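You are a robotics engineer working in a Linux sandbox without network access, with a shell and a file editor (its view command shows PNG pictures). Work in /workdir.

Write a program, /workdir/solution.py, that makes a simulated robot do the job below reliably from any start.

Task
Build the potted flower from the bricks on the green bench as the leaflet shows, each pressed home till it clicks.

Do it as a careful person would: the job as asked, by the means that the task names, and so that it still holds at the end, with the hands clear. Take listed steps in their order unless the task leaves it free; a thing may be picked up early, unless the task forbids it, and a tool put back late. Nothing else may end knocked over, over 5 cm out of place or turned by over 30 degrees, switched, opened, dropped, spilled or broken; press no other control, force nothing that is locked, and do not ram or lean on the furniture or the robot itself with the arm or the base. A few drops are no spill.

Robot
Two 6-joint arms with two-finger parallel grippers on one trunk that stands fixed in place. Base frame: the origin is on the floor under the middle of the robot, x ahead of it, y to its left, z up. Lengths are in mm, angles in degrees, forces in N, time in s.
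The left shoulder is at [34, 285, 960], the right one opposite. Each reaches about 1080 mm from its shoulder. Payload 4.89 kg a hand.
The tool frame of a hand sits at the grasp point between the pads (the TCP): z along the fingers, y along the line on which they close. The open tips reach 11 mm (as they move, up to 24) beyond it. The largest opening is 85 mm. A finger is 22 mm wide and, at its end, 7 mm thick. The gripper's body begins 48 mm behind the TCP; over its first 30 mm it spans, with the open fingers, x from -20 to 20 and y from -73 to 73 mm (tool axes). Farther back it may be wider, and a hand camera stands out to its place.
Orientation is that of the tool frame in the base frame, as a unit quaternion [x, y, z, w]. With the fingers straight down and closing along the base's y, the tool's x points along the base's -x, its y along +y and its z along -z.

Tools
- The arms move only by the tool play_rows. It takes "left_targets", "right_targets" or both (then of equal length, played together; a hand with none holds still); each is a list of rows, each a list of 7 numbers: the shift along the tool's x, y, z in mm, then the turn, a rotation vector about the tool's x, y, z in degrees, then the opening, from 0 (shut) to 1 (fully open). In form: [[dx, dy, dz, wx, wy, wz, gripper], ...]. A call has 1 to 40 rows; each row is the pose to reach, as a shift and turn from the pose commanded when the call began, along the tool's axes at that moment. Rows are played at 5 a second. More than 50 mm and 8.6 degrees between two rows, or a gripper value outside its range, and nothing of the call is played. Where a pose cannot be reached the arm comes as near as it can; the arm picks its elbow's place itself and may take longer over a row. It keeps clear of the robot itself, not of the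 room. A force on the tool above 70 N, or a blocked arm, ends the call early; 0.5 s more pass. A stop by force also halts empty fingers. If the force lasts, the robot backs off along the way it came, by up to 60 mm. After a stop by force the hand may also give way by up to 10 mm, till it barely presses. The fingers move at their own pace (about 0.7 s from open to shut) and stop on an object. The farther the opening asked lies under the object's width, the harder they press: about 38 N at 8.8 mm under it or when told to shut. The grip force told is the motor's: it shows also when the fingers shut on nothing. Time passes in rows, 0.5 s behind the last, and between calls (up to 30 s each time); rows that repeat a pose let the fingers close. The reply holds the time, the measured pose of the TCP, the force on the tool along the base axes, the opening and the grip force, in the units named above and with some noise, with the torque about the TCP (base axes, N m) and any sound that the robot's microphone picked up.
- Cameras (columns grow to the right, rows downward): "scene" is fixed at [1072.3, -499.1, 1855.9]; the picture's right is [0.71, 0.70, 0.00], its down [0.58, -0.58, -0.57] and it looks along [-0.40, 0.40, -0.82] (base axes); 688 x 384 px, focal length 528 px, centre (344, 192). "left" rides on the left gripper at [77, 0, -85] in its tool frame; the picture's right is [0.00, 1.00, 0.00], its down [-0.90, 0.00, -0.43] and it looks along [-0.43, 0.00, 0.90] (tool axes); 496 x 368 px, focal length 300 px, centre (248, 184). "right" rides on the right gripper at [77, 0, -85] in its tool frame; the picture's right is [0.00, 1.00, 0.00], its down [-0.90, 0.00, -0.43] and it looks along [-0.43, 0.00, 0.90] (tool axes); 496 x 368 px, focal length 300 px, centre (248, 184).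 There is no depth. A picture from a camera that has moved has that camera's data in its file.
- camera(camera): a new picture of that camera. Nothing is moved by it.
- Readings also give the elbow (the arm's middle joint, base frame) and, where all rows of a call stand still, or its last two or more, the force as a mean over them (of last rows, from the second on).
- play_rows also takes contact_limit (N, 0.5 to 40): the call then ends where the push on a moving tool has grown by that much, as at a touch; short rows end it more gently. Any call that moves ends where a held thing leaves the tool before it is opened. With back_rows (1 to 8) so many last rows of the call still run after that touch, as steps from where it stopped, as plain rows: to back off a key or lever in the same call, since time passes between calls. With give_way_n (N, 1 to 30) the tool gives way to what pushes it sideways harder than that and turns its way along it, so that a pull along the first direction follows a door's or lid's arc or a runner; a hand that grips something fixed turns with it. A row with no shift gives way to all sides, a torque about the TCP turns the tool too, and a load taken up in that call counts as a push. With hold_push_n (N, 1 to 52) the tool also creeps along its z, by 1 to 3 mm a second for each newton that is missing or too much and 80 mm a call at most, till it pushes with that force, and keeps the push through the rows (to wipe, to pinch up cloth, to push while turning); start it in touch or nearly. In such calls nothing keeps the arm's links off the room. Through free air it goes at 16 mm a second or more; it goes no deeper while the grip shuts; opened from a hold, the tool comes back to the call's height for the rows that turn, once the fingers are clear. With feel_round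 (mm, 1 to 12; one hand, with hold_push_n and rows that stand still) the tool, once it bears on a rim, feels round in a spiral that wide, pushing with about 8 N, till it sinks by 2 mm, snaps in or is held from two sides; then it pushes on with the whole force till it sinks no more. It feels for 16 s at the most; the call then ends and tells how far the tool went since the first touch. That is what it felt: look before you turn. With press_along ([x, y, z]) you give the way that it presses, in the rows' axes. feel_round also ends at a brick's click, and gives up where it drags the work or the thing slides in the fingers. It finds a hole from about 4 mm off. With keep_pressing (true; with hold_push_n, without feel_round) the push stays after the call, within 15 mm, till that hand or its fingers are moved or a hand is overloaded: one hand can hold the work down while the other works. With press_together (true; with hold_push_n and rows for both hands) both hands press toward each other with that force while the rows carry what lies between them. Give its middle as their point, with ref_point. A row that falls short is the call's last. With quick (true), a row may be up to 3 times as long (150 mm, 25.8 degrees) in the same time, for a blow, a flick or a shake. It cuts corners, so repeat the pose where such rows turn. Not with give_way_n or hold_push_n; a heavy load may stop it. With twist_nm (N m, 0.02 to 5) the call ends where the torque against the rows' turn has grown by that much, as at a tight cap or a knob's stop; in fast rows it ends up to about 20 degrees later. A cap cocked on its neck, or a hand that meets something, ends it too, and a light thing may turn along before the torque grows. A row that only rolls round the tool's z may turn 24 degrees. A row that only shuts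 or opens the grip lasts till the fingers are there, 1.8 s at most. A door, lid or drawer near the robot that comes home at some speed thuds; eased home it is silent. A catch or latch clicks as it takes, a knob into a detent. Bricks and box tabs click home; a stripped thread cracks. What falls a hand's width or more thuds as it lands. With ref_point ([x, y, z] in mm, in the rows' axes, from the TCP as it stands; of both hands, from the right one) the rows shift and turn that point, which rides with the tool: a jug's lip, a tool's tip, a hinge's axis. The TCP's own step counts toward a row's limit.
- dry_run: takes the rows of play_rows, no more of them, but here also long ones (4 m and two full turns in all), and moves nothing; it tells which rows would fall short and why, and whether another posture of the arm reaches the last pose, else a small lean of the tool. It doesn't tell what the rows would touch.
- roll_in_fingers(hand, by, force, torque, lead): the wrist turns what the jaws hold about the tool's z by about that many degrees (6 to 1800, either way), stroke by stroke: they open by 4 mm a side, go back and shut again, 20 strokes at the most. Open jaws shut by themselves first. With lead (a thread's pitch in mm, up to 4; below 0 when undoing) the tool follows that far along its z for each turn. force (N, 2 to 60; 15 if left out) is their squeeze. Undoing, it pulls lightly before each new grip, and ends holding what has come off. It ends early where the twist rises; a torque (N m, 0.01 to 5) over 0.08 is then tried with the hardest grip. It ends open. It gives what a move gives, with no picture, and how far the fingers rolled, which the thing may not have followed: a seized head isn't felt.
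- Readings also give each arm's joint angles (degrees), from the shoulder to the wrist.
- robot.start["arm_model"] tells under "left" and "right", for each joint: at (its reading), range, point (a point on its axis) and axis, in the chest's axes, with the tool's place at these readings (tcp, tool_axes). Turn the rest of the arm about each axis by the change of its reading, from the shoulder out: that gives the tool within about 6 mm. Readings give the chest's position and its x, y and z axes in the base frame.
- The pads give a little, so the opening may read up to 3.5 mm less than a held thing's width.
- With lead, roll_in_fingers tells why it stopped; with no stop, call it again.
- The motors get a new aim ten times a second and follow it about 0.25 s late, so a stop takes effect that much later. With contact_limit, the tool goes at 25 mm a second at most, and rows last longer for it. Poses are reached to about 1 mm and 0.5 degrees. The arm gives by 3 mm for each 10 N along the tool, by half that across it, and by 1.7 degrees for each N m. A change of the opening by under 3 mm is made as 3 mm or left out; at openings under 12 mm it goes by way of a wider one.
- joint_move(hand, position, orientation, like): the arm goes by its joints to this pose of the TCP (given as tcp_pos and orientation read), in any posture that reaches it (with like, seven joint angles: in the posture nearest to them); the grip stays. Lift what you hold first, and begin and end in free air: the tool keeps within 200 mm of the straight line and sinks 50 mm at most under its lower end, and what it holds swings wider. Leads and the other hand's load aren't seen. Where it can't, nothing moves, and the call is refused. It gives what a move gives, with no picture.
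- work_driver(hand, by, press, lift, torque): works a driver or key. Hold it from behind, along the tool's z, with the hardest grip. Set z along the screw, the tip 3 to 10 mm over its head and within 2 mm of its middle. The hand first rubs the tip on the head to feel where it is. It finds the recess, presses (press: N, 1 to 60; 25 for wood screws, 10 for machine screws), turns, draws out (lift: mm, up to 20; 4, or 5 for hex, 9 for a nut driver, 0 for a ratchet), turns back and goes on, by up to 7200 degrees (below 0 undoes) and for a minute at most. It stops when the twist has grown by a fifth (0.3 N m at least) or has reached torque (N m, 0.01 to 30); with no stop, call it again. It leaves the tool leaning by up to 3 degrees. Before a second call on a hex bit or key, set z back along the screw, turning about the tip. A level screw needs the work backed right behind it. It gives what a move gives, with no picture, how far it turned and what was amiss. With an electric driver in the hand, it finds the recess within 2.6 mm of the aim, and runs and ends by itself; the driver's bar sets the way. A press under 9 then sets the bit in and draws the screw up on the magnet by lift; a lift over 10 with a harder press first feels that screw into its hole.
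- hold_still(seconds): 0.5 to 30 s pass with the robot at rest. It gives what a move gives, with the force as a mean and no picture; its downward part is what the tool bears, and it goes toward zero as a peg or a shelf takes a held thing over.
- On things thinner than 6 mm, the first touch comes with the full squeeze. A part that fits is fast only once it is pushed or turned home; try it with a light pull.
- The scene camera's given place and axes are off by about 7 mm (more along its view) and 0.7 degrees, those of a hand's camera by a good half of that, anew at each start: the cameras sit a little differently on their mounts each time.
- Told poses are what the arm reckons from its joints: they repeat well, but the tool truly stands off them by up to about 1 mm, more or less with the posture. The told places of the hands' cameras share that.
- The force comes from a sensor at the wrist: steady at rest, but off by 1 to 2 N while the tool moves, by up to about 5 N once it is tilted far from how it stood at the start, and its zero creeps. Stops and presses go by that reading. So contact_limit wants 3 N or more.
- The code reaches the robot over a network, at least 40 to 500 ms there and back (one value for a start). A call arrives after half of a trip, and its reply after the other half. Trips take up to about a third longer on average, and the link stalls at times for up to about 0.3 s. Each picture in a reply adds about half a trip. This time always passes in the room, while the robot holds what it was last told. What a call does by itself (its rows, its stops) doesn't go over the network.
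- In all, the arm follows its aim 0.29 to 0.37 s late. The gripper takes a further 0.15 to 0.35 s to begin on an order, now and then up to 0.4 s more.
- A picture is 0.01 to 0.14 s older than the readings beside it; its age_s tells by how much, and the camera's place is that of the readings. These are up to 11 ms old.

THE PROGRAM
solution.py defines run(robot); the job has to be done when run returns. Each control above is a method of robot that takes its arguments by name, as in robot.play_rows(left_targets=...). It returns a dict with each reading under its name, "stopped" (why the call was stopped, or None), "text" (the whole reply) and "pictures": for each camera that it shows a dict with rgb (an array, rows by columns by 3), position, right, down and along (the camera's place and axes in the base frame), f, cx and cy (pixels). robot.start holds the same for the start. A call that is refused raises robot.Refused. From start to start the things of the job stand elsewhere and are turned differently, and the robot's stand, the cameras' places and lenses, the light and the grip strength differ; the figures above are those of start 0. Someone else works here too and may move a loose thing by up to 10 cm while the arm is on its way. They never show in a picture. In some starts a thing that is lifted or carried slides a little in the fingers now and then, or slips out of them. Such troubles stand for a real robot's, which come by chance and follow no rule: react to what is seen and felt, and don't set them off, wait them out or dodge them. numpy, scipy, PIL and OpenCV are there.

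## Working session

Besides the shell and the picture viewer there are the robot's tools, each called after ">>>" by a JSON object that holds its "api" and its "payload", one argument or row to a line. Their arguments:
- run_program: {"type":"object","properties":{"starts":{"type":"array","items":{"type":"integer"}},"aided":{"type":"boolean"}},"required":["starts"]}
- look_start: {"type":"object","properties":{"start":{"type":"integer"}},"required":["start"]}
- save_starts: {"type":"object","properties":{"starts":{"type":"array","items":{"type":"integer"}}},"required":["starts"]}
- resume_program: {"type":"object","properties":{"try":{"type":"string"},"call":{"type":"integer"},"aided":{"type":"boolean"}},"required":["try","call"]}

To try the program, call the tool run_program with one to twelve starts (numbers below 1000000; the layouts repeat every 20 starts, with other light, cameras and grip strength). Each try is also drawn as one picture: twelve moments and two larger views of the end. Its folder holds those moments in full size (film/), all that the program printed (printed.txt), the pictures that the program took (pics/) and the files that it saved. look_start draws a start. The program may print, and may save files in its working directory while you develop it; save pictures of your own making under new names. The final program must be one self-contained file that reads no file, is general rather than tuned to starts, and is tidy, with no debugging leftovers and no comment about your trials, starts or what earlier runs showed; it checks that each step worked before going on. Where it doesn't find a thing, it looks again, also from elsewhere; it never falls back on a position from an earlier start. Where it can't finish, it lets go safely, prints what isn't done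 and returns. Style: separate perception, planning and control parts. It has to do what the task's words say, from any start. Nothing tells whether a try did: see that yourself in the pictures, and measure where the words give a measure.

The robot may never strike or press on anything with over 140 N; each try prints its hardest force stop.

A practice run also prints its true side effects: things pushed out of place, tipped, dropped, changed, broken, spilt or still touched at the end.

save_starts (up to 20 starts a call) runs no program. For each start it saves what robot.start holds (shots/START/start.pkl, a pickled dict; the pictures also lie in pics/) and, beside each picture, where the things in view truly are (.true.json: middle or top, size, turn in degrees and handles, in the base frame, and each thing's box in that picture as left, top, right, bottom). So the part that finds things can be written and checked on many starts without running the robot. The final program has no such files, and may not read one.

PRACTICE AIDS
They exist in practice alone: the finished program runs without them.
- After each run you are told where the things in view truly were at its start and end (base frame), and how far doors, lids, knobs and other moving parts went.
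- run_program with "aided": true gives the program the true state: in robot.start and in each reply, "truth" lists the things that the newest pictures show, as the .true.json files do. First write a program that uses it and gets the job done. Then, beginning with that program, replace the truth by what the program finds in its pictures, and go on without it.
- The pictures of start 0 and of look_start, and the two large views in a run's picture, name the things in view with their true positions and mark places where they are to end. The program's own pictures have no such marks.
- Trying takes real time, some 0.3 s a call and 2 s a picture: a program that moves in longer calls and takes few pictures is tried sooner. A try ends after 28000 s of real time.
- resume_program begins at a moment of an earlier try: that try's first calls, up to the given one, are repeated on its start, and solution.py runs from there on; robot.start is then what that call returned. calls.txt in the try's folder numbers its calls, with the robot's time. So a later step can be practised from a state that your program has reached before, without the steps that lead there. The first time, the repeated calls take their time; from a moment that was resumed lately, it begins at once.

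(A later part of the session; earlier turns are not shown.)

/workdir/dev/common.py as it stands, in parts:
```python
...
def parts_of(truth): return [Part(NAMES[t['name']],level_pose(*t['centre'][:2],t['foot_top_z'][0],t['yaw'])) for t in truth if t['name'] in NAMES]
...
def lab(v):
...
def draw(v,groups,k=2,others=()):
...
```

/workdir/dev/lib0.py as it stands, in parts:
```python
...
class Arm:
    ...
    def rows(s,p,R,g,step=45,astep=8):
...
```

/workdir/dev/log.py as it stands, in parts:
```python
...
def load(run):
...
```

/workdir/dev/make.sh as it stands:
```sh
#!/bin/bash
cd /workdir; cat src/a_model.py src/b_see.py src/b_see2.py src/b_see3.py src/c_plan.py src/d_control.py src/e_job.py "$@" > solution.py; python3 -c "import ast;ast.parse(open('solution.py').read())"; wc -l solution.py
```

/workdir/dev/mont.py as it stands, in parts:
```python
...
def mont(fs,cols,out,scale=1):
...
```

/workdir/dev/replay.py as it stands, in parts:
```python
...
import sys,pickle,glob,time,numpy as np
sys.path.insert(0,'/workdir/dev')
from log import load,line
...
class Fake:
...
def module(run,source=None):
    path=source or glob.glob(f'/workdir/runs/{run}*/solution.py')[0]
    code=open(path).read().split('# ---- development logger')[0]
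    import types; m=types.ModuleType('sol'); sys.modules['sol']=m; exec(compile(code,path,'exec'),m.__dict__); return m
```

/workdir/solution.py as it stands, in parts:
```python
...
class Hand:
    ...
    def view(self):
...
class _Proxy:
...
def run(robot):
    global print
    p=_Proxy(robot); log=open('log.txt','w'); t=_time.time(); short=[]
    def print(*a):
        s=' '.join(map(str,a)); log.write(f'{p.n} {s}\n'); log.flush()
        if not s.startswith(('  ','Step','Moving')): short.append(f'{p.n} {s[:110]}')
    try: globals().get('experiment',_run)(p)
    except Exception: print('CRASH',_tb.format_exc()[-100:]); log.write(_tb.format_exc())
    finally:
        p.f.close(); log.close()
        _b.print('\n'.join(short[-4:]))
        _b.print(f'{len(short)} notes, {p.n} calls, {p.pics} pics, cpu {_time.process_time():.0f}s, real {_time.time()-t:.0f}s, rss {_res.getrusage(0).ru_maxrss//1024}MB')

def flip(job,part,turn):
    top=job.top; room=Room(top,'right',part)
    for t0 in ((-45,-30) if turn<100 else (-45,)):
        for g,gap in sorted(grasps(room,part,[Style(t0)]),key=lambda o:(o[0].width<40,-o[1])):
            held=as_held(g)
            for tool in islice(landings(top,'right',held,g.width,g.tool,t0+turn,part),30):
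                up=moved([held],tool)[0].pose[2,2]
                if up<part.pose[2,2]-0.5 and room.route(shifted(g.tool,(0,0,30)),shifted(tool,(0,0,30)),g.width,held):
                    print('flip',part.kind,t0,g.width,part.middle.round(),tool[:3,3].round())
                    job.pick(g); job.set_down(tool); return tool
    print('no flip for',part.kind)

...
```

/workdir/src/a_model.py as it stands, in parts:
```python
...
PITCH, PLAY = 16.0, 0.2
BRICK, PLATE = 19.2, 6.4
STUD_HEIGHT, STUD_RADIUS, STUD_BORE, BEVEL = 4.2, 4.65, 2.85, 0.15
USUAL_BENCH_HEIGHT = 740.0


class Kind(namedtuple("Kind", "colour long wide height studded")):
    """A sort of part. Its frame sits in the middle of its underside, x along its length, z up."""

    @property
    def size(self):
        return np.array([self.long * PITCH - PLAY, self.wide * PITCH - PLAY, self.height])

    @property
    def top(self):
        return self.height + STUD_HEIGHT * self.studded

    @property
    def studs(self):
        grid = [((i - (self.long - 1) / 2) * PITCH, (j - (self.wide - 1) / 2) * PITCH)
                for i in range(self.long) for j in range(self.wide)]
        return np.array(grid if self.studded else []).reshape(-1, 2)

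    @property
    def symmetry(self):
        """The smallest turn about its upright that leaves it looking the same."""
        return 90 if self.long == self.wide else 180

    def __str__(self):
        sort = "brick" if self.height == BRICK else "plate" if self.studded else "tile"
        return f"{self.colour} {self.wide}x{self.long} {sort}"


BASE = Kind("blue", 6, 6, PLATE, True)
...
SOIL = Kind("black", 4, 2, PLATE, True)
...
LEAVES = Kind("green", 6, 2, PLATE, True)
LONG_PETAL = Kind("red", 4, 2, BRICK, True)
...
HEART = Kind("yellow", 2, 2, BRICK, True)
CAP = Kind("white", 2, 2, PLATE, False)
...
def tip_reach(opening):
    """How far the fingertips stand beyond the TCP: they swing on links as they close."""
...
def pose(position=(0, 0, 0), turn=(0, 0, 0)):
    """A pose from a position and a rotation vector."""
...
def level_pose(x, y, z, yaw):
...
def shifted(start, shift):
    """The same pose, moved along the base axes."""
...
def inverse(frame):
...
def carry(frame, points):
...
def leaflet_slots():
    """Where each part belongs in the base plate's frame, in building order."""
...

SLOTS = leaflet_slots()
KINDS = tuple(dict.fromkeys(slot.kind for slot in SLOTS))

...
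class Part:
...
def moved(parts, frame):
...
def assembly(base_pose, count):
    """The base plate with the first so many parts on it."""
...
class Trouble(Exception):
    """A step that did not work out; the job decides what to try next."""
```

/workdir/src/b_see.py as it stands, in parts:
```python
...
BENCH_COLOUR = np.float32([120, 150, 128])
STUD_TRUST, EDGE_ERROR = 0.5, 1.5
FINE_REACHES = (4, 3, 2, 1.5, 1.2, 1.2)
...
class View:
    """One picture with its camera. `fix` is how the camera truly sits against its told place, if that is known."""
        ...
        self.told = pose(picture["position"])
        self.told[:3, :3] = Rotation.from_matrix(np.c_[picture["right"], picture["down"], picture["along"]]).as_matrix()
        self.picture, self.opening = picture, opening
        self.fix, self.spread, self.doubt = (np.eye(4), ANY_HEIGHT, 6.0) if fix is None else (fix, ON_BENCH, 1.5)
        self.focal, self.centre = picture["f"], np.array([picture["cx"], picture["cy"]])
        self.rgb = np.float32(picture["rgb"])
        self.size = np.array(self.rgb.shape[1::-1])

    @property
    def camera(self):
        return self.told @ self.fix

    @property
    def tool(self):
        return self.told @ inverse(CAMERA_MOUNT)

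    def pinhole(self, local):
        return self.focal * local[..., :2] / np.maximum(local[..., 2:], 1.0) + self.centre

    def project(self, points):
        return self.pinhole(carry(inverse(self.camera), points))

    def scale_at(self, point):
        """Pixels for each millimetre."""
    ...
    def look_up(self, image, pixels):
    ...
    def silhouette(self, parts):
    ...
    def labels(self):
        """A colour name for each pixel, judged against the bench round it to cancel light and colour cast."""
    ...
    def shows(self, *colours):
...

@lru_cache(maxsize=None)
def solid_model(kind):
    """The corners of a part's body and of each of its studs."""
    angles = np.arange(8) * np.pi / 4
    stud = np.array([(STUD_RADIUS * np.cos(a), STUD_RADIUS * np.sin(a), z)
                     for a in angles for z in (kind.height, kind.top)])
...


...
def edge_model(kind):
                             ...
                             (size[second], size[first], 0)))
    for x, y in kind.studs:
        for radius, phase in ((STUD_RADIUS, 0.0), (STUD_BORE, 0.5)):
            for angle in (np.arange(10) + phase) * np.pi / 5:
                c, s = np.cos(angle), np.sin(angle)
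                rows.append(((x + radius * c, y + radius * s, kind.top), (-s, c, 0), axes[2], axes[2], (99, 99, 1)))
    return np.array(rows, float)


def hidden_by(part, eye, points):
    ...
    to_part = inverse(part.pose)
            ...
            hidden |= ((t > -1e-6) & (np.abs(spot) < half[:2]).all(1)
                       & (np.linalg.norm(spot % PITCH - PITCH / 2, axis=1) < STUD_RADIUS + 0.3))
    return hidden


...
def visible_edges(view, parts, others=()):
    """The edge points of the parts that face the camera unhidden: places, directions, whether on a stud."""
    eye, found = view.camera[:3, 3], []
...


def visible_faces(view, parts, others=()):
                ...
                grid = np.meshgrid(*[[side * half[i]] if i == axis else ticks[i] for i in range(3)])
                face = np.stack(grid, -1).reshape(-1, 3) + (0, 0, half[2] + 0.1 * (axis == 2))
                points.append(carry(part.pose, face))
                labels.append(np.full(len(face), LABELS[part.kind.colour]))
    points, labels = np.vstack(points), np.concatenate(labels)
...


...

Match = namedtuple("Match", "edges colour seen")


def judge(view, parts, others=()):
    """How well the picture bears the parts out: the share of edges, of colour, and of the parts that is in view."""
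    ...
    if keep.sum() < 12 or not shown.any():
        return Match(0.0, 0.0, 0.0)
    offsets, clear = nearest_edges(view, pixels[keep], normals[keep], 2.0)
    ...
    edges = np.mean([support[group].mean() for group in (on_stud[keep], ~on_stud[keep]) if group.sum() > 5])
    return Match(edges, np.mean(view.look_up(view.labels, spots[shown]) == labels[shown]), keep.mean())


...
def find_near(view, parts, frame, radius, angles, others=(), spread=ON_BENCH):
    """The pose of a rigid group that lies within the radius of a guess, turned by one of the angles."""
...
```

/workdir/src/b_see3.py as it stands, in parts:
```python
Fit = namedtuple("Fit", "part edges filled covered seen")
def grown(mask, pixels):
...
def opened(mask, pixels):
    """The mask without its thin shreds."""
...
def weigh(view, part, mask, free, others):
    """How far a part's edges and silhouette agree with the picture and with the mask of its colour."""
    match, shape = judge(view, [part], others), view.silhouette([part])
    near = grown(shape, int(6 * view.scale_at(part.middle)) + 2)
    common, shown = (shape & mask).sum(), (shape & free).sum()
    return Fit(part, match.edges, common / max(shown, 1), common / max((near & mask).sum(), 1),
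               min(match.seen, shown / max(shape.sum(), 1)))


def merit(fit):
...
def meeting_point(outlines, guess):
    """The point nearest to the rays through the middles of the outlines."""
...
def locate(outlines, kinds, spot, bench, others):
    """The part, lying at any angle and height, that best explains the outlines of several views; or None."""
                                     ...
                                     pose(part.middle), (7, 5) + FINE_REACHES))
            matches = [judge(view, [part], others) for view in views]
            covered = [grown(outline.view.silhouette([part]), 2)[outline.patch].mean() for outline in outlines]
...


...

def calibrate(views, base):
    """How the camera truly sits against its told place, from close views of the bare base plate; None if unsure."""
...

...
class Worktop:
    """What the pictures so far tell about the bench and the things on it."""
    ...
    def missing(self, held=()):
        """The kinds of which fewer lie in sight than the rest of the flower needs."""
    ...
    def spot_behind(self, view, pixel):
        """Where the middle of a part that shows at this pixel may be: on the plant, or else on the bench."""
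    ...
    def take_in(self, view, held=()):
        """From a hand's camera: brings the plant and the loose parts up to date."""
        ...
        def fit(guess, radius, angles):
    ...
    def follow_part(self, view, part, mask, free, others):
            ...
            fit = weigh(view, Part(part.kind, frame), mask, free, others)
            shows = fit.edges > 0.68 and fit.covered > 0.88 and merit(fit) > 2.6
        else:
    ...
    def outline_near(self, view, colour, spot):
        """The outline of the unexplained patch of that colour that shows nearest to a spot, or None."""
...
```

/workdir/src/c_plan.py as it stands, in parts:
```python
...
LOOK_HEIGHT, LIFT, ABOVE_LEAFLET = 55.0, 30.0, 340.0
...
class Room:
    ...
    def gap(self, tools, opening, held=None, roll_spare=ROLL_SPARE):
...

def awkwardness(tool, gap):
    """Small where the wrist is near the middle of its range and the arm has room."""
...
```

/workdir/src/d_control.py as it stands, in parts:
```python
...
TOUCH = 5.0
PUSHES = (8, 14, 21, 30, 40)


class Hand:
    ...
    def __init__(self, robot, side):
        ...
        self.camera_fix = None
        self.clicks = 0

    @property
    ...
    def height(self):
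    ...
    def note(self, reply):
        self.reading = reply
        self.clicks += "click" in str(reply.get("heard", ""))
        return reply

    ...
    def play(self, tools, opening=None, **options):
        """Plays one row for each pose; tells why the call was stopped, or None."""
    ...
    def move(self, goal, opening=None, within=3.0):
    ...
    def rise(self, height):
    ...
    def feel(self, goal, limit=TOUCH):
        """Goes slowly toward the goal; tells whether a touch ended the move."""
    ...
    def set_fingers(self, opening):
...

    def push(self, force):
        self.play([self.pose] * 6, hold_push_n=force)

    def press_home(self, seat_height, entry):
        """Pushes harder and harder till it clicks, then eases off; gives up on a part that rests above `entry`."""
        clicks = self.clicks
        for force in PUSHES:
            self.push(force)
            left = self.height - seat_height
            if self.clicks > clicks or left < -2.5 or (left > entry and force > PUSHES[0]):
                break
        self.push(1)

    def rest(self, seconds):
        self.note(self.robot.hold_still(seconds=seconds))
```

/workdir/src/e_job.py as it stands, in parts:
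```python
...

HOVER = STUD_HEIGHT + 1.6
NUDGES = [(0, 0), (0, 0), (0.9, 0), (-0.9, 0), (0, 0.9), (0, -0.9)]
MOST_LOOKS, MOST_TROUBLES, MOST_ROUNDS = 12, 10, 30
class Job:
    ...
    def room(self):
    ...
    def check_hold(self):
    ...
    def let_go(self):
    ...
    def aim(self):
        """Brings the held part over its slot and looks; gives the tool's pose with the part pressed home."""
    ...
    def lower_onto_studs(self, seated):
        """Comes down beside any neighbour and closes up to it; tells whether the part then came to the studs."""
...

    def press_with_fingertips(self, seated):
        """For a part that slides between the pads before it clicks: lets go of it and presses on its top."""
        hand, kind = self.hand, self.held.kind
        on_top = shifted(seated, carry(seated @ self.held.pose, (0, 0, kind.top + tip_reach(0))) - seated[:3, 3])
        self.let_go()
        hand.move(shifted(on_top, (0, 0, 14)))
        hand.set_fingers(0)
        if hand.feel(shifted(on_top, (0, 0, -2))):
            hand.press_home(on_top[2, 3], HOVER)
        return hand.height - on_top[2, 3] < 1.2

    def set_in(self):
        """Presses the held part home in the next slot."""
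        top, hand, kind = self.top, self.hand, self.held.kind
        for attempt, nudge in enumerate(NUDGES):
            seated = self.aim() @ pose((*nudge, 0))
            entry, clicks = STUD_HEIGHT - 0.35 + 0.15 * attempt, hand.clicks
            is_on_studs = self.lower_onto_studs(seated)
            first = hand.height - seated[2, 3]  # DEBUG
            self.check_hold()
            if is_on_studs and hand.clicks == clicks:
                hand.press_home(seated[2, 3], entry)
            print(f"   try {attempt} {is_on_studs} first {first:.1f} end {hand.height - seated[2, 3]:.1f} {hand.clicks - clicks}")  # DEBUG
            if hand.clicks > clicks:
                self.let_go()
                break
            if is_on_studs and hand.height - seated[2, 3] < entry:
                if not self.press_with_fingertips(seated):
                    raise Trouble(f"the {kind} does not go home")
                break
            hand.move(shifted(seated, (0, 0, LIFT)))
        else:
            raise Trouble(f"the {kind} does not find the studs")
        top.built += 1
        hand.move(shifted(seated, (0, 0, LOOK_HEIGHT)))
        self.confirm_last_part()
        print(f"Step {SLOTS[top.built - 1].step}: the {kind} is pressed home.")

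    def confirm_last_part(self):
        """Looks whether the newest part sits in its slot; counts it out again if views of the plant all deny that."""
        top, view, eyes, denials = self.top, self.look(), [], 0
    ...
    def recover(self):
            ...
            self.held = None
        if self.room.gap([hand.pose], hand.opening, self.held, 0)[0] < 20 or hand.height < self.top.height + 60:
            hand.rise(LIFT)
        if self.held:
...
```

View /tmp/m.png

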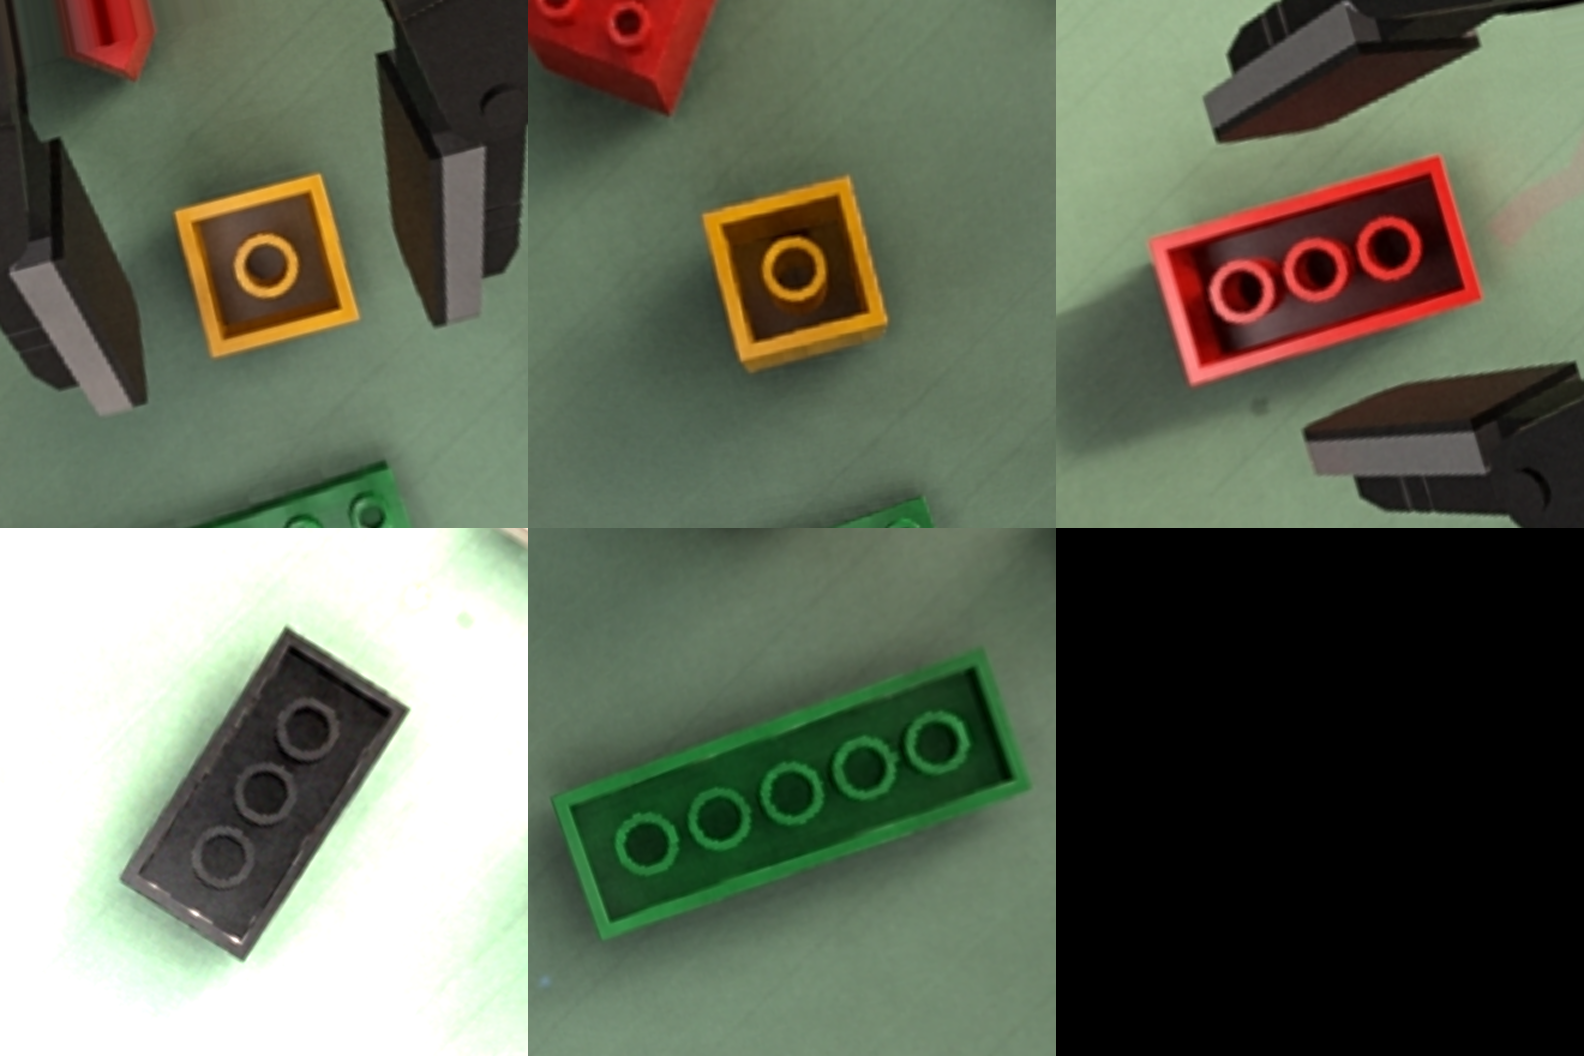

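```bash
cd /workdir; python3 - <<'E'
import re
p='src/a_model.py'; s=open(p).read()
s=s.replace("""STUD_HEIGHT, STUD_RADIUS, STUD_BORE, BEVEL = 4.2, 4.65, 2.85, 0.15
""","""STUD_HEIGHT, STUD_RADII, BEVEL = 4.2, (4.65, 2.85), 0.15
WALL, TUBE_RADII = 3.0, (6.6, 4.8)
""")
s=s.replace('''    @property
    def studs(self):
        grid = [((i - (self.long - 1) / 2) * PITCH, (j - (self.wide - 1) / 2) * PITCH)
                for i in range(self.long) for j in range(self.wide)]
        return np.array(grid if self.studded else []).reshape(-1, 2)
''','''    @property
    def studs(self):
        return stud_grid(self.long, self.wide * self.studded)

    @property
    def tubes(self):
        return stud_grid(self.long - 1, self.wide - 1)
''')
s=s.replace('''class Kind(namedtuple''','''def stud_grid(long, wide):
    return PITCH * np.array([(i - (long - 1) / 2, j - (wide - 1) / 2)
                             for i in range(long) for j in range(wide)]).reshape(-1, 2)


class Kind(namedtuple''')
s=s.replace('''SLOTS = leaflet_slots()
''','''def studs_under(number):
    """How many studs a slot's part goes onto."""
    slot = SLOTS[number]
    below = [part for part in assembly(inverse(slot.place), number) if abs(part.pose[2, 3] + part.kind.height) < 1]
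    studs = np.vstack([carry(part.pose, np.pad(part.kind.studs, ((0, 0), (0, 1)))) for part in below])
    return (np.abs(studs[:, :2]) < slot.kind.size[:2] / 2).all(1).sum()


SLOTS = leaflet_slots()
''')
open(p,'w').write(s)

p='src/b_see.py'; s=open(p).read()
s=s.replace("(STUD_RADIUS * np.cos(a), STUD_RADIUS * np.sin(a), z)","(STUD_RADII[0] * np.cos(a), STUD_RADII[0] * np.sin(a), z)")
s=s.replace("< STUD_RADIUS + 0.3))","< STUD_RADII[0] + 0.3))")
s=s.replace('''    for x, y in kind.studs:
        for radius, phase in ((STUD_RADIUS, 0.0), (STUD_BORE, 0.5)):
            for angle in (np.arange(10) + phase) * np.pi / 5:
                c, s = np.cos(angle), np.sin(angle)
                rows.append(((x + radius * c, y + radius * s, kind.top), (-s, c, 0), axes[2], axes[2], (99, 99, 1)))
    return np.array(rows, float)
''','''    for middles, radii, z, face in ((kind.studs, STUD_RADII, kind.top, axes[2]), (kind.tubes, TUBE_RADII, 0, -axes[2])):
        for x, y in middles:
            for step in range(20):
                radius, c, s = radii[step % 2], np.cos(step * np.pi / 10), np.sin(step * np.pi / 10)
                rows.append(((x + radius * c, y + radius * s, z), (-s, c, 0), face, face, (99, 99, 1)))
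    rows += [(*row, -axes[2], -axes[2], (99, 99, 1)) for row in rim_points(kind, WALL)]
    return np.array(rows, float)
''')
s=s.replace('''@lru_cache(maxsize=None)
def edge_model(kind):
    """Points on a part's edges, each as five rows: place, direction, the two faces' normals, the faces' widths."""
''','''def rim_points(kind, inset):
    """Points round the underside, so far in from its edge, each with the direction of that edge."""
    half, axes = kind.size / 2 - inset, np.eye(3)
    return np.array([(t * (half[along] - 2) * axes[along] + side * half[1 - along] * axes[1 - along], axes[along])
                     for along in (0, 1) for side in (-1, 1) for t in np.linspace(-1, 1, int(half[along] / 2))])


@lru_cache(maxsize=None)
def edge_model(kind):
    """Points on a part's edges, each as five rows: place, direction, the two faces' normals, the faces' widths.

    The last number marks the fine pattern: the studs on top, the tubes and the rim underneath.
    """
''')
s=s.replace('''                face = np.stack(grid, -1).reshape(-1, 3) + (0, 0, half[2] + 0.1 * (axis == 2))
''','''                face = np.stack(grid, -1).reshape(-1, 3) + (0, 0, half[2] + 0.1 * (axis == 2))
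                face = rim_points(part.kind, WALL / 2)[:, 0] if axis == 2 and side < 0 else face
''')
s=s.replace("places, directions, whether on a stud.","places, directions, whether in the pattern.")
s=s.replace("on_stud","fine").replace("STUD_TRUST","PATTERN_TRUST")
s=s.replace('''Match = namedtuple("Match", "edges colour seen")
''','''Match = namedtuple("Match", "edges colour seen pattern")
''')
s=s.replace('''        return Match(0.0, 0.0, 0.0)''','''        return Match(0.0, 0.0, 0.0, 0.0)''')
s=s.replace('''    return Match(edges, np.mean(view.look_up(view.labels, spots[shown]) == labels[shown]), keep.mean())
''','''    colour = np.mean(view.look_up(view.labels, spots[shown]) == labels[shown])
    return Match(edges, colour, keep.mean(), support[fine[keep]].sum() / max(fine[keep].sum(), 1))


def judge_loose(view, part, others):
    """The same for one loose part. A tile has no studs to go by, so its top must not show the underside's pattern."""
    match = judge(view, [part], others)
    if not part.kind.studded and not match.pattern:
        turned_over = Part(part.kind, part.pose @ pose((0, 0, part.kind.height), (180, 0, 0)))
        if judge(view, [turned_over], others).pattern > 0.5:
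            return match._replace(edges=0.0)
    return match
''')
open(p,'w').write(s)

p='src/b_see3.py'; s=open(p).read()
s=s.replace("match, shape = judge(view, [part], others), view.silhouette([part])","match, shape = judge_loose(view, part, others), view.silhouette([part])")
s=s.replace("matches = [judge(view, [part], others) for view in views]","matches = [judge_loose(view, part, others) for view in views]")
open(p,'w').write(s)
E
grep -n "STUD_RADIUS\|STUD_BORE" src/* dev/*.py | head
cat > dev/t_rep2.py <<'E'
"""t_rep2.py RUN [stop] : replays a run with the current source under the profiler."""
import sys,cProfile,pstats,io,os; sys.path.insert(0,'/workdir/dev')
from replay import *
run=sys.argv[1]; L=load(run)
src=glob.glob(f'/workdir/runs/{run}/solution.py')[0]
code=open(src).read()
import types; m=types.ModuleType('sol'); sys.modules['sol']=m
head,tail=code.split('# ---- development logger'); exec(compile(head,src,'exec'),m.__dict__)
if 'def flip(' in tail: exec('def flip('+tail.split('def flip(',1)[1],m.__dict__); m._run=m.run
f=Fake(L,int(sys.argv[2]) if len(sys.argv)>2 else None); pr=cProfile.Profile(); pr.enable()
try: getattr(m,'experiment',m.run)(f)
except Diverged as e: print('diverged',e)
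pr.disable(); s=io.StringIO(); pstats.Stats(pr,stream=s).sort_stats('cumtime').print_stats(32); print('\n'.join(l[:150].replace('/workdir/runs/'+run,'') for l in s.getvalue().split('\n')))
E
time python3 dev/t_rep2.py 011_start11 70
```

```text
flip yellow 2x2 brick -45 31.8 [ 501. -309.  749.] [ 476. -315.  770.]
after [(array([ 479., -304.,  755.]), array([-0.2, -1. , -0. ]))]
flip yellow 2x2 brick -45 31.8 [ 479. -304.  755.] [ 477. -311.  768.]
diverged end at 70
         12962623 function calls (12937971 primitive calls) in 242.341 seconds

   Ordered by: cumulative time
   List reduced from 622 to 32 due to restriction <32>

   ncalls  tottime  percall  cumtime  percall filename:lineno(function)
        1    0.000    0.000  242.342  242.342 <string>:29(experiment)
        3    0.002    0.001  232.487   77.496 /solution.py:1975(attempt)
       33    0.002    0.000  232.037    7.031 /solution.py:999(take_in)
       33    0.010    0.000  230.173    6.975 /solution.py:1048(follow_loose)
       25    0.000    0.000  228.665    9.147 /solution.py:1630(look)
      367    0.003    0.000  214.649    0.585 /solution.py:1034(follow_part)
      666    0.025    0.000  213.132    0.320 /solution.py:722(weigh)
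     1870    0.028    0.000  211.957    0.113 /solution.py:683(grown)
     1870  211.891    0.113  211.891    0.113 {dilate}
       14    0.000    0.000  176.789   12.628 /solution.py:1642(look_from)
        3    0.000    0.000  175.339   58.446 /solution.py:1656(examine)
        1    0.001    0.001  146.501  146.501 /solution.py:1699(prepare)
        3    0.002    0.001  132.702   44.234 /solution.py:1673(search)
        1    0.000    0.000  131.146  131.146 /solution.py:1715(<lambda>)
        1    0.000    0.000   95.841   95.841 <string>:13(flips)
        1    0.000    0.000   95.841   95.841 <string>:16(go)
        2    0.000    0.000   48.486   24.243 <string>:1(flip)
        2    0.000    0.000   46.651   23.325 /solution.py:1761(pick)
      332    0.007    0.000   17.254    0.052 /solution.py:614(find_near)
24157/9907    0.006    0.000   15.004    0.002 {built-in method builtins.max}
      148    0.002    0.000   14.830    0.100 /solution.py:745(parts_in_blob)
      338    0.000    0.000   14.755    0.044 /solution.py:749(<genexpr>)
      193    0.007    0.000   14.755    0.076 /solution.py:735(fit_blob)
      665    3.036    0.005   14.495    0.022 /solution.py:578(sweep)
    17050    0.222    0.000    6.401    0.000 /solution.py:440(unhidden)
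     9944    0.427    0.000    6.173    0.001 /solution.py:448(visible_edges)
    41814    3.331    0.000    6.120    0.000 /solution.py:421(hidden_by)
    26860    2.625    0.000    5.849    0.000 /solution.py:313(look_up)
3937/3658    0.026    0.000    5.804    0.002 {built-in method builtins.sum}
56476/46491    0.035    0.000    5.609    0.000 {built-in method builtins.any}
        2    0.000    0.000    5.499    2.750 /solution.py:1710(<genexpr>)
        1    0.000    0.000    5.498    5.498 /solution.py:1731(calibrate_camera)



real	4m2.718s
user	4m24.804s
sys	0m0.544s
```

```bash
cd /workdir; python3 - <<'E'
p='src/b_see3.py'; s=open(p).read()
s=s.replace("near = grown(shape, int(6 * view.scale_at(part.middle)) + 2)","near = grown(shape, min(int(6 * view.scale_at(part.middle)), 20) + 2)")
open(p,'w').write(s)
E
cat > dev/t_under2.py <<'E'
import sys; sys.path.insert(0,'/workdir/dev')
from common import *
from log import load
L=load('011_start11'); fix=pickle.load(open('/tmp/fix11.pkl','rb'))
def view(i):
    j=i
    while L['calls'][j][0]=='camera': j-=1
    return View(L['calls'][i][2]['pictures']['right'],fix,L['calls'][j][2]['right_width'])
T=parts_of(L['start']['truth']); ims=[]
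_j=judge_loose
for ids,kind,spot in (((62,65,67),HEART,(478,-305)),((82,85,87),HEART,(480,-301)),((105,108,111),LONG_PETAL,(728,-558)),((125,128,131),LONG_PETAL,(720,-557)),((149,152,154),SOIL,(578,-299)),((172,175,177),LEAVES,(488,-219))):
    top=Worktop(); top.base=[p for p in T if p.kind==BASE][0].pose
    spot=np.array([*spot,750.]); top.loose=[p for p in T if p.kind!=BASE and not(p.kind==kind and np.linalg.norm(p.middle-spot)<60)]
    t=time.time(); outs=[]
    for i in ids:
        v=view(i); top.take_in(v); o=top.outline_near(v,kind.colour,spot)
        if o: outs.append(o); spot=meeting_point(outs,top.spot_behind(v,o.middle))
    t1=time.time(); miss=top.missing()
    part=locate(outs,[k for k in KINDS if k.colour==kind.colour],spot,740,top.plant+top.loose)
    print(kind,len(outs),[str(k) for k in miss],part and (str(part.kind),part.middle,part.pose[:3,2],part.lowest),f'{t1-t:.1f} {time.time()-t1:.1f}s')
    if part:
        print('   ',[np.round(judge(o.view,[part],top.plant+top.loose),2) for o in outs])
        for o in outs:
            im=draw(o.view,[[part]],3); c=(o.view.project(part.middle)*3).astype(int); im=np.pad(im,((200,200),(200,200),(0,0))); ims.append(im[c[1]+70:c[1]+330,c[0]+70:c[0]+330])
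mont(ims,6,'/tmp/m.png')
E
python3 dev/t_under2.py
```

```text
yellow 2x2 brick 3 ['yellow 2x2 brick'] ('yellow 2x2 brick', array([ 478.5, -303.7,  755.9]), array([-0.2, -1. ,  0. ]), np.float64(740.0)) 2.0 0.9s
    [array([0.8, 1. , 1. , 0.8]), array([0.9, 0.9, 1. , 0.8]), array([0.8, 1. , 1. , 0.7])]
yellow 2x2 brick 3 ['yellow 2x2 brick'] ('yellow 2x2 brick', array([ 480.4, -300.1,  753.8]), array([-0.,  0., -1.]), np.float64(740.0)) 2.0 0.9s
    [array([1., 1., 1., 1.]), array([1., 1., 1., 1.]), array([1., 1., 1., 1.])]
red 2x4 brick 3 ['red 2x4 brick'] ('red 2x4 brick', array([ 728.2, -557.8,  771.9]), array([ 1. , -0.3, -0. ]), np.float64(740.0)) 2.0 2.0s
    [array([0.9, 0.6, 1. , 0.8]), array([0.9, 0.8, 1. , 0.9]), array([0.8, 1. , 1. , 0.6])]
red 2x4 brick 3 ['red 2x4 brick'] ('red 2x4 brick', array([ 720.4, -555.7,  753.8]), array([ 0.,  0., -1.]), np.float64(740.0)) 2.2 2.0s
    [array([1. , 1. , 1. , 0.9]), array([1. , 0.9, 1. , 1. ]), array([1., 1., 1., 1.])]
black 2x4 plate 3 ['black 2x4 plate', 'yellow 2x2 brick'] ('black 2x4 plate', array([ 578.2, -299. ,  747.4]), array([-0.,  0., -1.]), np.float64(740.0)) 2.3 0.8s
    [array([0.9, 1. , 1. , 0.8]), array([0.9, 0.9, 1. , 0.9]), array([0.9, 0.6, 1. , 0.9])]
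green 2x6 plate 3 ['green 2x6 plate', 'yellow 2x2 brick', 'white 2x2 tile'] ('green 2x6 plate', array([ 487.9, -218.7,  747.4]), array([-0.,  0., -1.]), np.float64(740.0)) 2.4 2.1s
    [array([1., 1., 1., 1.]), array([1., 1., 1., 1.]), array([0.9, 0.7, 1. , 1. ])]
```

View /tmp/m.png

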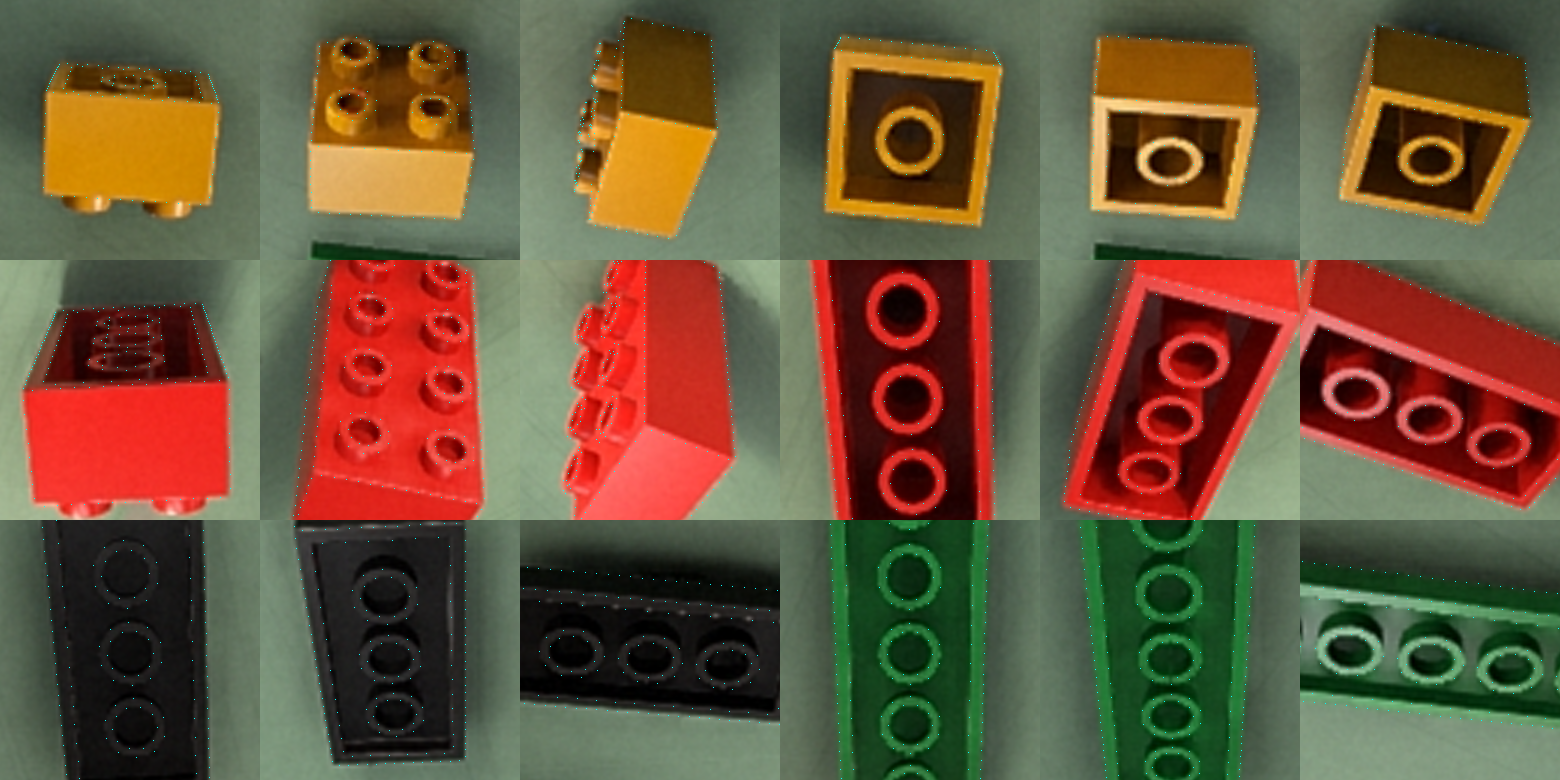

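```bash
cd /workdir; cat > dev/t_tile.py <<'E'
import sys; sys.path.insert(0,'/workdir/dev')
from common import *
from log import load
L=load('011_start11'); fix=pickle.load(open('/tmp/fix11.pkl','rb'))
def view(i):
    j=i
    while L['calls'][j][0]=='camera': j-=1
    return View(L['calls'][i][2]['pictures']['right'],fix,L['calls'][j][2]['right_width'])
T=parts_of(L['start']['truth']); ims=[]
tile=[p for p in T if p.kind==CAP][0]
for i,c in enumerate(L['calls']):
    if c[0]=='camera' and c[1]['camera']=='right':
        v=view(i)
        if judge(v,[tile]).seen<0.5: continue
        p=Part(CAP,find_near(v,[Part(CAP,np.eye(4))],tile.pose,4,(0,)))
        o=Part(CAP,p.pose@pose((0,0,6.4),(180,0,0)))
        print(i,np.round(judge(v,[p]),2),round(judge(v,[o]).pattern,2),round(v.shows('bench')[v.silhouette([tile])&v.open_field].mean(),2),round(v.scale_at(p.middle),2))
        if i>170: ims+=[draw(v,[[p]],1),lab(v)]
mont(ims,2,'/tmp/m.png')
E
python3 dev/t_tile.py
```

```text
6 [0.7 1.  1.  0. ] 0.19 0.05 0.72
10 [0.9 1.  0.9 0. ] 0.12 0.07 1.75
12 [0.9 1.  1.  0. ] 0.14 0.06 1.21
14 [0.9 1.  0.6 0. ] 0.1 0.06 1.46
16 [0.9 1.  1.  0. ] 0.16 0.06 1.4
18 [0.8 1.  0.9 0. ] 0.18 0.05 1.46
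20 [0.9 1.  0.8 0. ] 0.11 0.04 1.92
25 [0.8 1.  1.  0. ] 0.21 0.08 0.64
27 [0.8 1.  1.  0. ] 0.1 0.19 0.74
29 [0.5 1.  1.  0. ] 0.25 0.05 0.75
33 [0.9 1.  1.  0. ] 0.15 0.03 0.93
35 [1. 1. 1. 0.] 0.14 0.01 1.26
37 [1.  1.  0.7 0. ] 0.13 0.0 1.77
39 [0.9 0.9 1.  0. ] 0.18 0.17 1.39
41 [0.8 1.  1.  0. ] 0.15 0.03 1.37
44 [0.9 1.  1.  0. ] 0.13 0.01 1.93
67 [0.8 1.  1.  0. ] 0.05 0.19 0.9
87 [0.9 1.  1.  0. ] 0.03 0.25 0.93
89 [0.9 1.  1.  0. ] 0.11 0.18 1.1
99 [1. 1. 1. 0.] 0.2 0.02 1.33
103 [1. 1. 1. 0.] 0.26 0.02 1.19
108 [0.9 1.  1.  0. ] 0.11 0.02 1.12
111 [0.8 1.  1.  0. ] 0.18 0.05 0.81
119 [1.  1.  0.8 0. ] 0.2 0.02 1.43
123 [1. 1. 1. 0.] 0.25 0.02 1.28
128 [1.  1.  0.8 0. ] 0.16 0.02 1.19
131 [0.8 1.  1.  0. ] 0.17 0.05 0.86
133 [1. 1. 1. 0.] 0.2 0.02 1.04
135 [0.9 0.  1.  0. ] 0.2 1.0 1.26
149 [0.9 1.  1.  0. ] 0.21 0.04 1.28
154 [0.9 1.  1.  0. ] 0.12 0.05 1.53
156 [0.8 1.  1.  0. ] 0.14 0.05 1.51
158 [0.8 0.  0.7 0. ] 0.25 1.0 0.85
172 [0.8 0.  1.  0. ] 0.04 1.0 1.06
```

View /tmp/m.png

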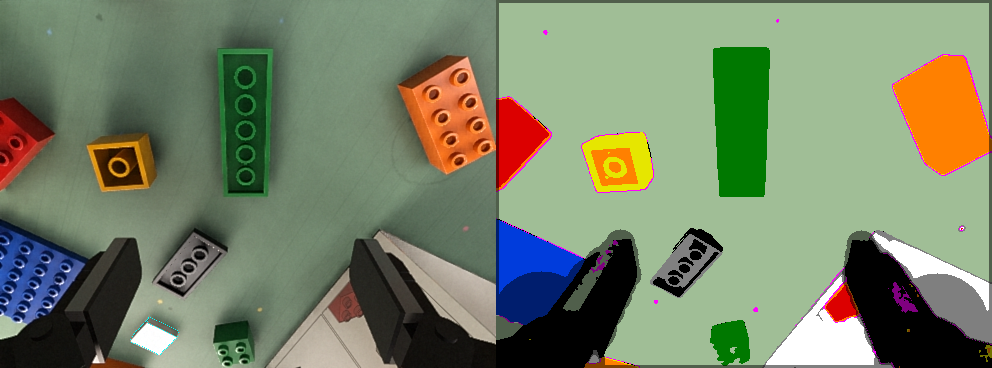

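```bash
cd /workdir; cat >> dev/t_tile.py <<'E'
for i in (135,158,172,149):
    v=view(i); m=opened(v.silhouette([tile])&v.open_field,7); ring=grown(m,14)&~grown(m,8)&v.open_field
    a=v.rgb[m].mean(0); b=np.median(v.rgb[ring],0); print(i,a,b,cv2.cvtColor(np.float32(a/b*BENCH_COLOUR/150)[None,None],cv2.COLOR_RGB2HSV))
E
python3 dev/t_tile.py | tail -4
```

```text
135 [193.  193.9 188.8] [177. 182. 162.] [[[158.    0.2   1.1]]]
158 [158.9 159.2 153.3] [156.5 155.  140. ] [[[154.1   0.2   1. ]]]
172 [213.7 213.9 209.7] [156. 167. 145.] [[[164.9   0.1   1.3]]]
149 [209.1 200.8 187. ] [101. 116.  95.] [[[138.9   0.    1.7]]]
```

```bash
cd /workdir; python3 - <<'E'
p='src/b_see3.py'; s=open(p).read()
s=s.replace("""    return Fit(part, match.edges, common / max(shown, 1), common / max((near & mask).sum(), 1),
""","""    return Fit(part, match.edges, common / max(shown, 1), (common + 1) / ((near & mask).sum() + 1),
""")
s=s.replace("shows = fit.edges > 0.68 and fit.covered > 0.88 and merit(fit) > 2.6","shows = fit.covered > 0.88 and (fit.edges > 0.8 or fit.edges > 0.68 and merit(fit) > 2.6)")
s=s.replace('''def calibrate(views, base):''','''def plant_is_lifted(view, top, held, lift):
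    """Whether the plant shows so much above the bench rather than on it."""
    model = assembly(np.eye(4), top.built)
    frames = (find_near(view, model, shifted(top.base, (0, 0, z)), 5, (0,), held) for z in (0, lift))
    standing, lifted = (judge(view, moved(model, frame), held).edges for frame in frames)
    return lifted > max(standing, 0.55)


def calibrate(views, base):''')
open(p,'w').write(s)

p='src/d_control.py'; s=open(p).read()
s=s.replace("""PUSHES = (8, 14, 21, 30, 40)
""","""PUSHES = (8, 14, 21, 30, 40)
HOME_WITHIN, MOST_SLIDE = 1.8, 5.0
""")
s=s.replace("        self.clicks = 0\n","        self.click_heights = []\n")
s=s.replace('''        self.clicks += "click" in str(reply.get("heard", ""))
''','''        if "click" in str(reply.get("heard", "")):
            self.click_heights.append(self.height)
''')
a=s.index("    def push(self"); b=s.index("    def rest(")
s=s[:a]+'''    def push(self, force):
        self.play([self.pose] * 6, hold_push_n=force)

    def has_clicked_at(self, height):
        """Other things in the room click too, so only a click at the depth of the seat counts."""
        return any(heard_at < height + HOME_WITHIN for heard_at in self.click_heights)

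    def press_home(self, seat_height, firm):
        """Pushes harder step by step, at least with the firm force, and eases off; False if the part slid through."""
        for force in PUSHES:
            self.push(force)
            has_slid = self.height < seat_height - MOST_SLIDE
            if has_slid or force >= firm * (1 if self.has_clicked_at(seat_height) else 1.25):
                break
        self.push(1)
        return not has_slid

'''+s[b:]
open(p,'w').write(s)

p='src/c_plan.py'; s=open(p).read()
s=s.replace('''def awkwardness(''','''def firm_push(number):
    """A force that surely takes a slot's part home."""
    return min(30, 8 + 3 * studs_under(number))


def awkwardness(''')
open(p,'w').write(s)

p='src/e_job.py'; s=open(p).read()
a=s.index("    def press_with_fingertips"); b=s.index("        top.built += 1")
s=s[:a]+'''    def press_with_fingertips(self, seated):
        """For a part that sticks or slides without a click: lets go of it, presses on its top and feels its height."""
        hand, kind = self.hand, self.held.kind
        on_top = shifted(seated, carry(seated @ self.held.pose, (0, 0, kind.top + tip_reach(0))) - seated[:3, 3])
        self.let_go()
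        hand.move(shifted(on_top, (0, 0, 14)))
        hand.set_fingers(0)
        if hand.feel(shifted(on_top, (0, 0, -2))):
            hand.press_home(on_top[2, 3], firm_push(self.top.built))
        print(f"   fingertips {hand.height - on_top[2, 3]:.1f}")  # DEBUG
        if abs(hand.height - on_top[2, 3]) > HOME_WITHIN:
            raise Trouble(f"the {kind} does not go home")

    def sticks_to_plant(self):
        """Raises the held part a little; if the plant comes along, sets both down again."""
        hand, pressed = self.hand, self.hand.pose
        hand.rise(TEST_LIFT)
        view = hand.view()
        sticks = plant_is_lifted(view, self.top, moved([self.held], view.tool), TEST_LIFT)
        if sticks:
            hand.feel(shifted(pressed, (0, 0, -2)))
        return sticks

    def press_in(self, seated):
        """One try at pressing the held part home and letting go of it; False if it is still held."""
        hand = self.hand
        hand.click_heights = []
        is_on_studs = self.lower_onto_studs(seated)
        first = hand.height - seated[2, 3]  # DEBUG
        self.check_hold()
        if not is_on_studs:
            print(f"   no studs {first:.1f}")  # DEBUG
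            return False
        bore_push = hand.press_home(seated[2, 3], firm_push(self.top.built))
        print(f"   first {first:.1f} end {hand.height - seated[2, 3]:.1f} {np.round(np.array(hand.click_heights) - seated[2, 3], 1)}")  # DEBUG
        if hand.has_clicked_at(seated[2, 3]) and bore_push:
            self.let_go()
        elif not bore_push or self.sticks_to_plant():
            self.press_with_fingertips(seated)
        return self.held is None

    def set_in(self):
        """Presses the held part home in the next slot."""
        top, hand, kind = self.top, self.hand, self.held.kind
        for nudge in NUDGES:
            seated = self.aim() @ pose((*nudge, 0))
            if self.press_in(seated):
                break
            hand.move(shifted(seated, (0, 0, LIFT)))
        else:
            raise Trouble(f"the {kind} does not find the studs")
'''+s[b:]
s=s.replace("HOVER = STUD_HEIGHT + 1.6\n","HOVER, TEST_LIFT = STUD_HEIGHT + 1.6, 15.0\n")
s=s.replace("""        if self.room.gap([hand.pose], hand.opening, self.held, 0)[0] < 20 or hand.height < self.top.height + 60:
""","""        if self.room.gap([hand.pose], hand.opening, self.held, 0)[0] < 20 or hand.height < self.top.height + 120:
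""")
open(p,'w').write(s)
E
cat > dev/t_hang.py <<'E'
import sys; sys.path.insert(0,'/workdir/dev')
from common import *
from log import load
print([studs_under(n) for n in range(15)],[firm_push(n) for n in range(15)])
L=load('011_start0')
def view(i,fix):
    j=i
    while L['calls'][j][0]=='camera': j-=1
    return View(L['calls'][i][2]['pictures']['right'],fix,L['calls'][j][2]['right_width'])
cams=[i for i,c in enumerate(L['calls']) if c[0]=='camera' and c[1]['camera']=='right']
base=[p for p in parts_of(L['start']['truth']) if p.kind==BASE][0].pose
fix=calibrate([view(i,None) for i in cams if i<30 and L['calls'][i][2]['pictures']['right']['position'][2]<1010],base)
top=Worktop(); top.base=level_pose(599,-30,740,171+180); top.built=4
for i in (141,152):
    v=view(i,fix); held=[Part(SOIL,level_pose(596.5,-45,813.5,170.5))]
    for lift in (15,25.8): print(i,lift,plant_is_lifted(v,top,held,lift))
E
python3 dev/t_hang.py
```

```text
[np.int64(8), np.int64(8), np.int64(8), np.int64(8), np.int64(8), np.int64(8), np.int64(4), np.int64(4), np.int64(4), np.int64(4), np.int64(4), np.int64(2), np.int64(2), np.int64(8), np.int64(4)] [30, 30, 30, 30, 30, 30, np.int64(20), np.int64(20), np.int64(20), np.int64(20), np.int64(20), np.int64(14), np.int64(14), 30, np.int64(20)]
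141 15 False
141 25.8 False
152 15 False
152 25.8 True
```

```bash
cd /workdir; python3 - <<'E'
p='src/d_control.py'; s=open(p).read()
s=s.replace("            if has_slid or force >= firm * (1 if self.has_clicked_at(seat_height) else 1.25):","            if has_slid or force >= firm:")
s=s.replace("Pushes harder step by step, at least with the firm force, and eases off; False if the part slid through.","Pushes harder step by step up to the firm force, and eases off; False if the part slid in the fingers.")
open(p,'w').write(s)
p='src/e_job.py'; s=open(p).read()
s=s.replace("hand.press_home(on_top[2, 3], firm_push(self.top.built))","hand.press_home(on_top[2, 3], PUSHES[-1])")
open(p,'w').write(s)
E
dev/make.sh dev/wrap.py; sed -n '150,175p' /tmp/mon.txt
```

```text
2128 solution.py
23:40:31
Mem:            3984         929        2970          13         306        3054
%CPU   RSS CMD
 0.4     0 [kdamond.0]
 0.2 15048 /process_api --firecracker-init --addr 0.0.0.0:2024 --max-ws-buffer-size 32768 --block-lo
23:41:31
Mem:            3984         632        3321          13         252        3351
%CPU   RSS CMD
 0.4     0 [kdamond.0]
 0.2 15048 /process_api --firecracker-init --addr 0.0.0.0:2024 --max-ws-buffer-size 32768 --block-lo
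23:42:31
Mem:            3984         637        3307          13         262        3347
%CPU   RSS CMD
```

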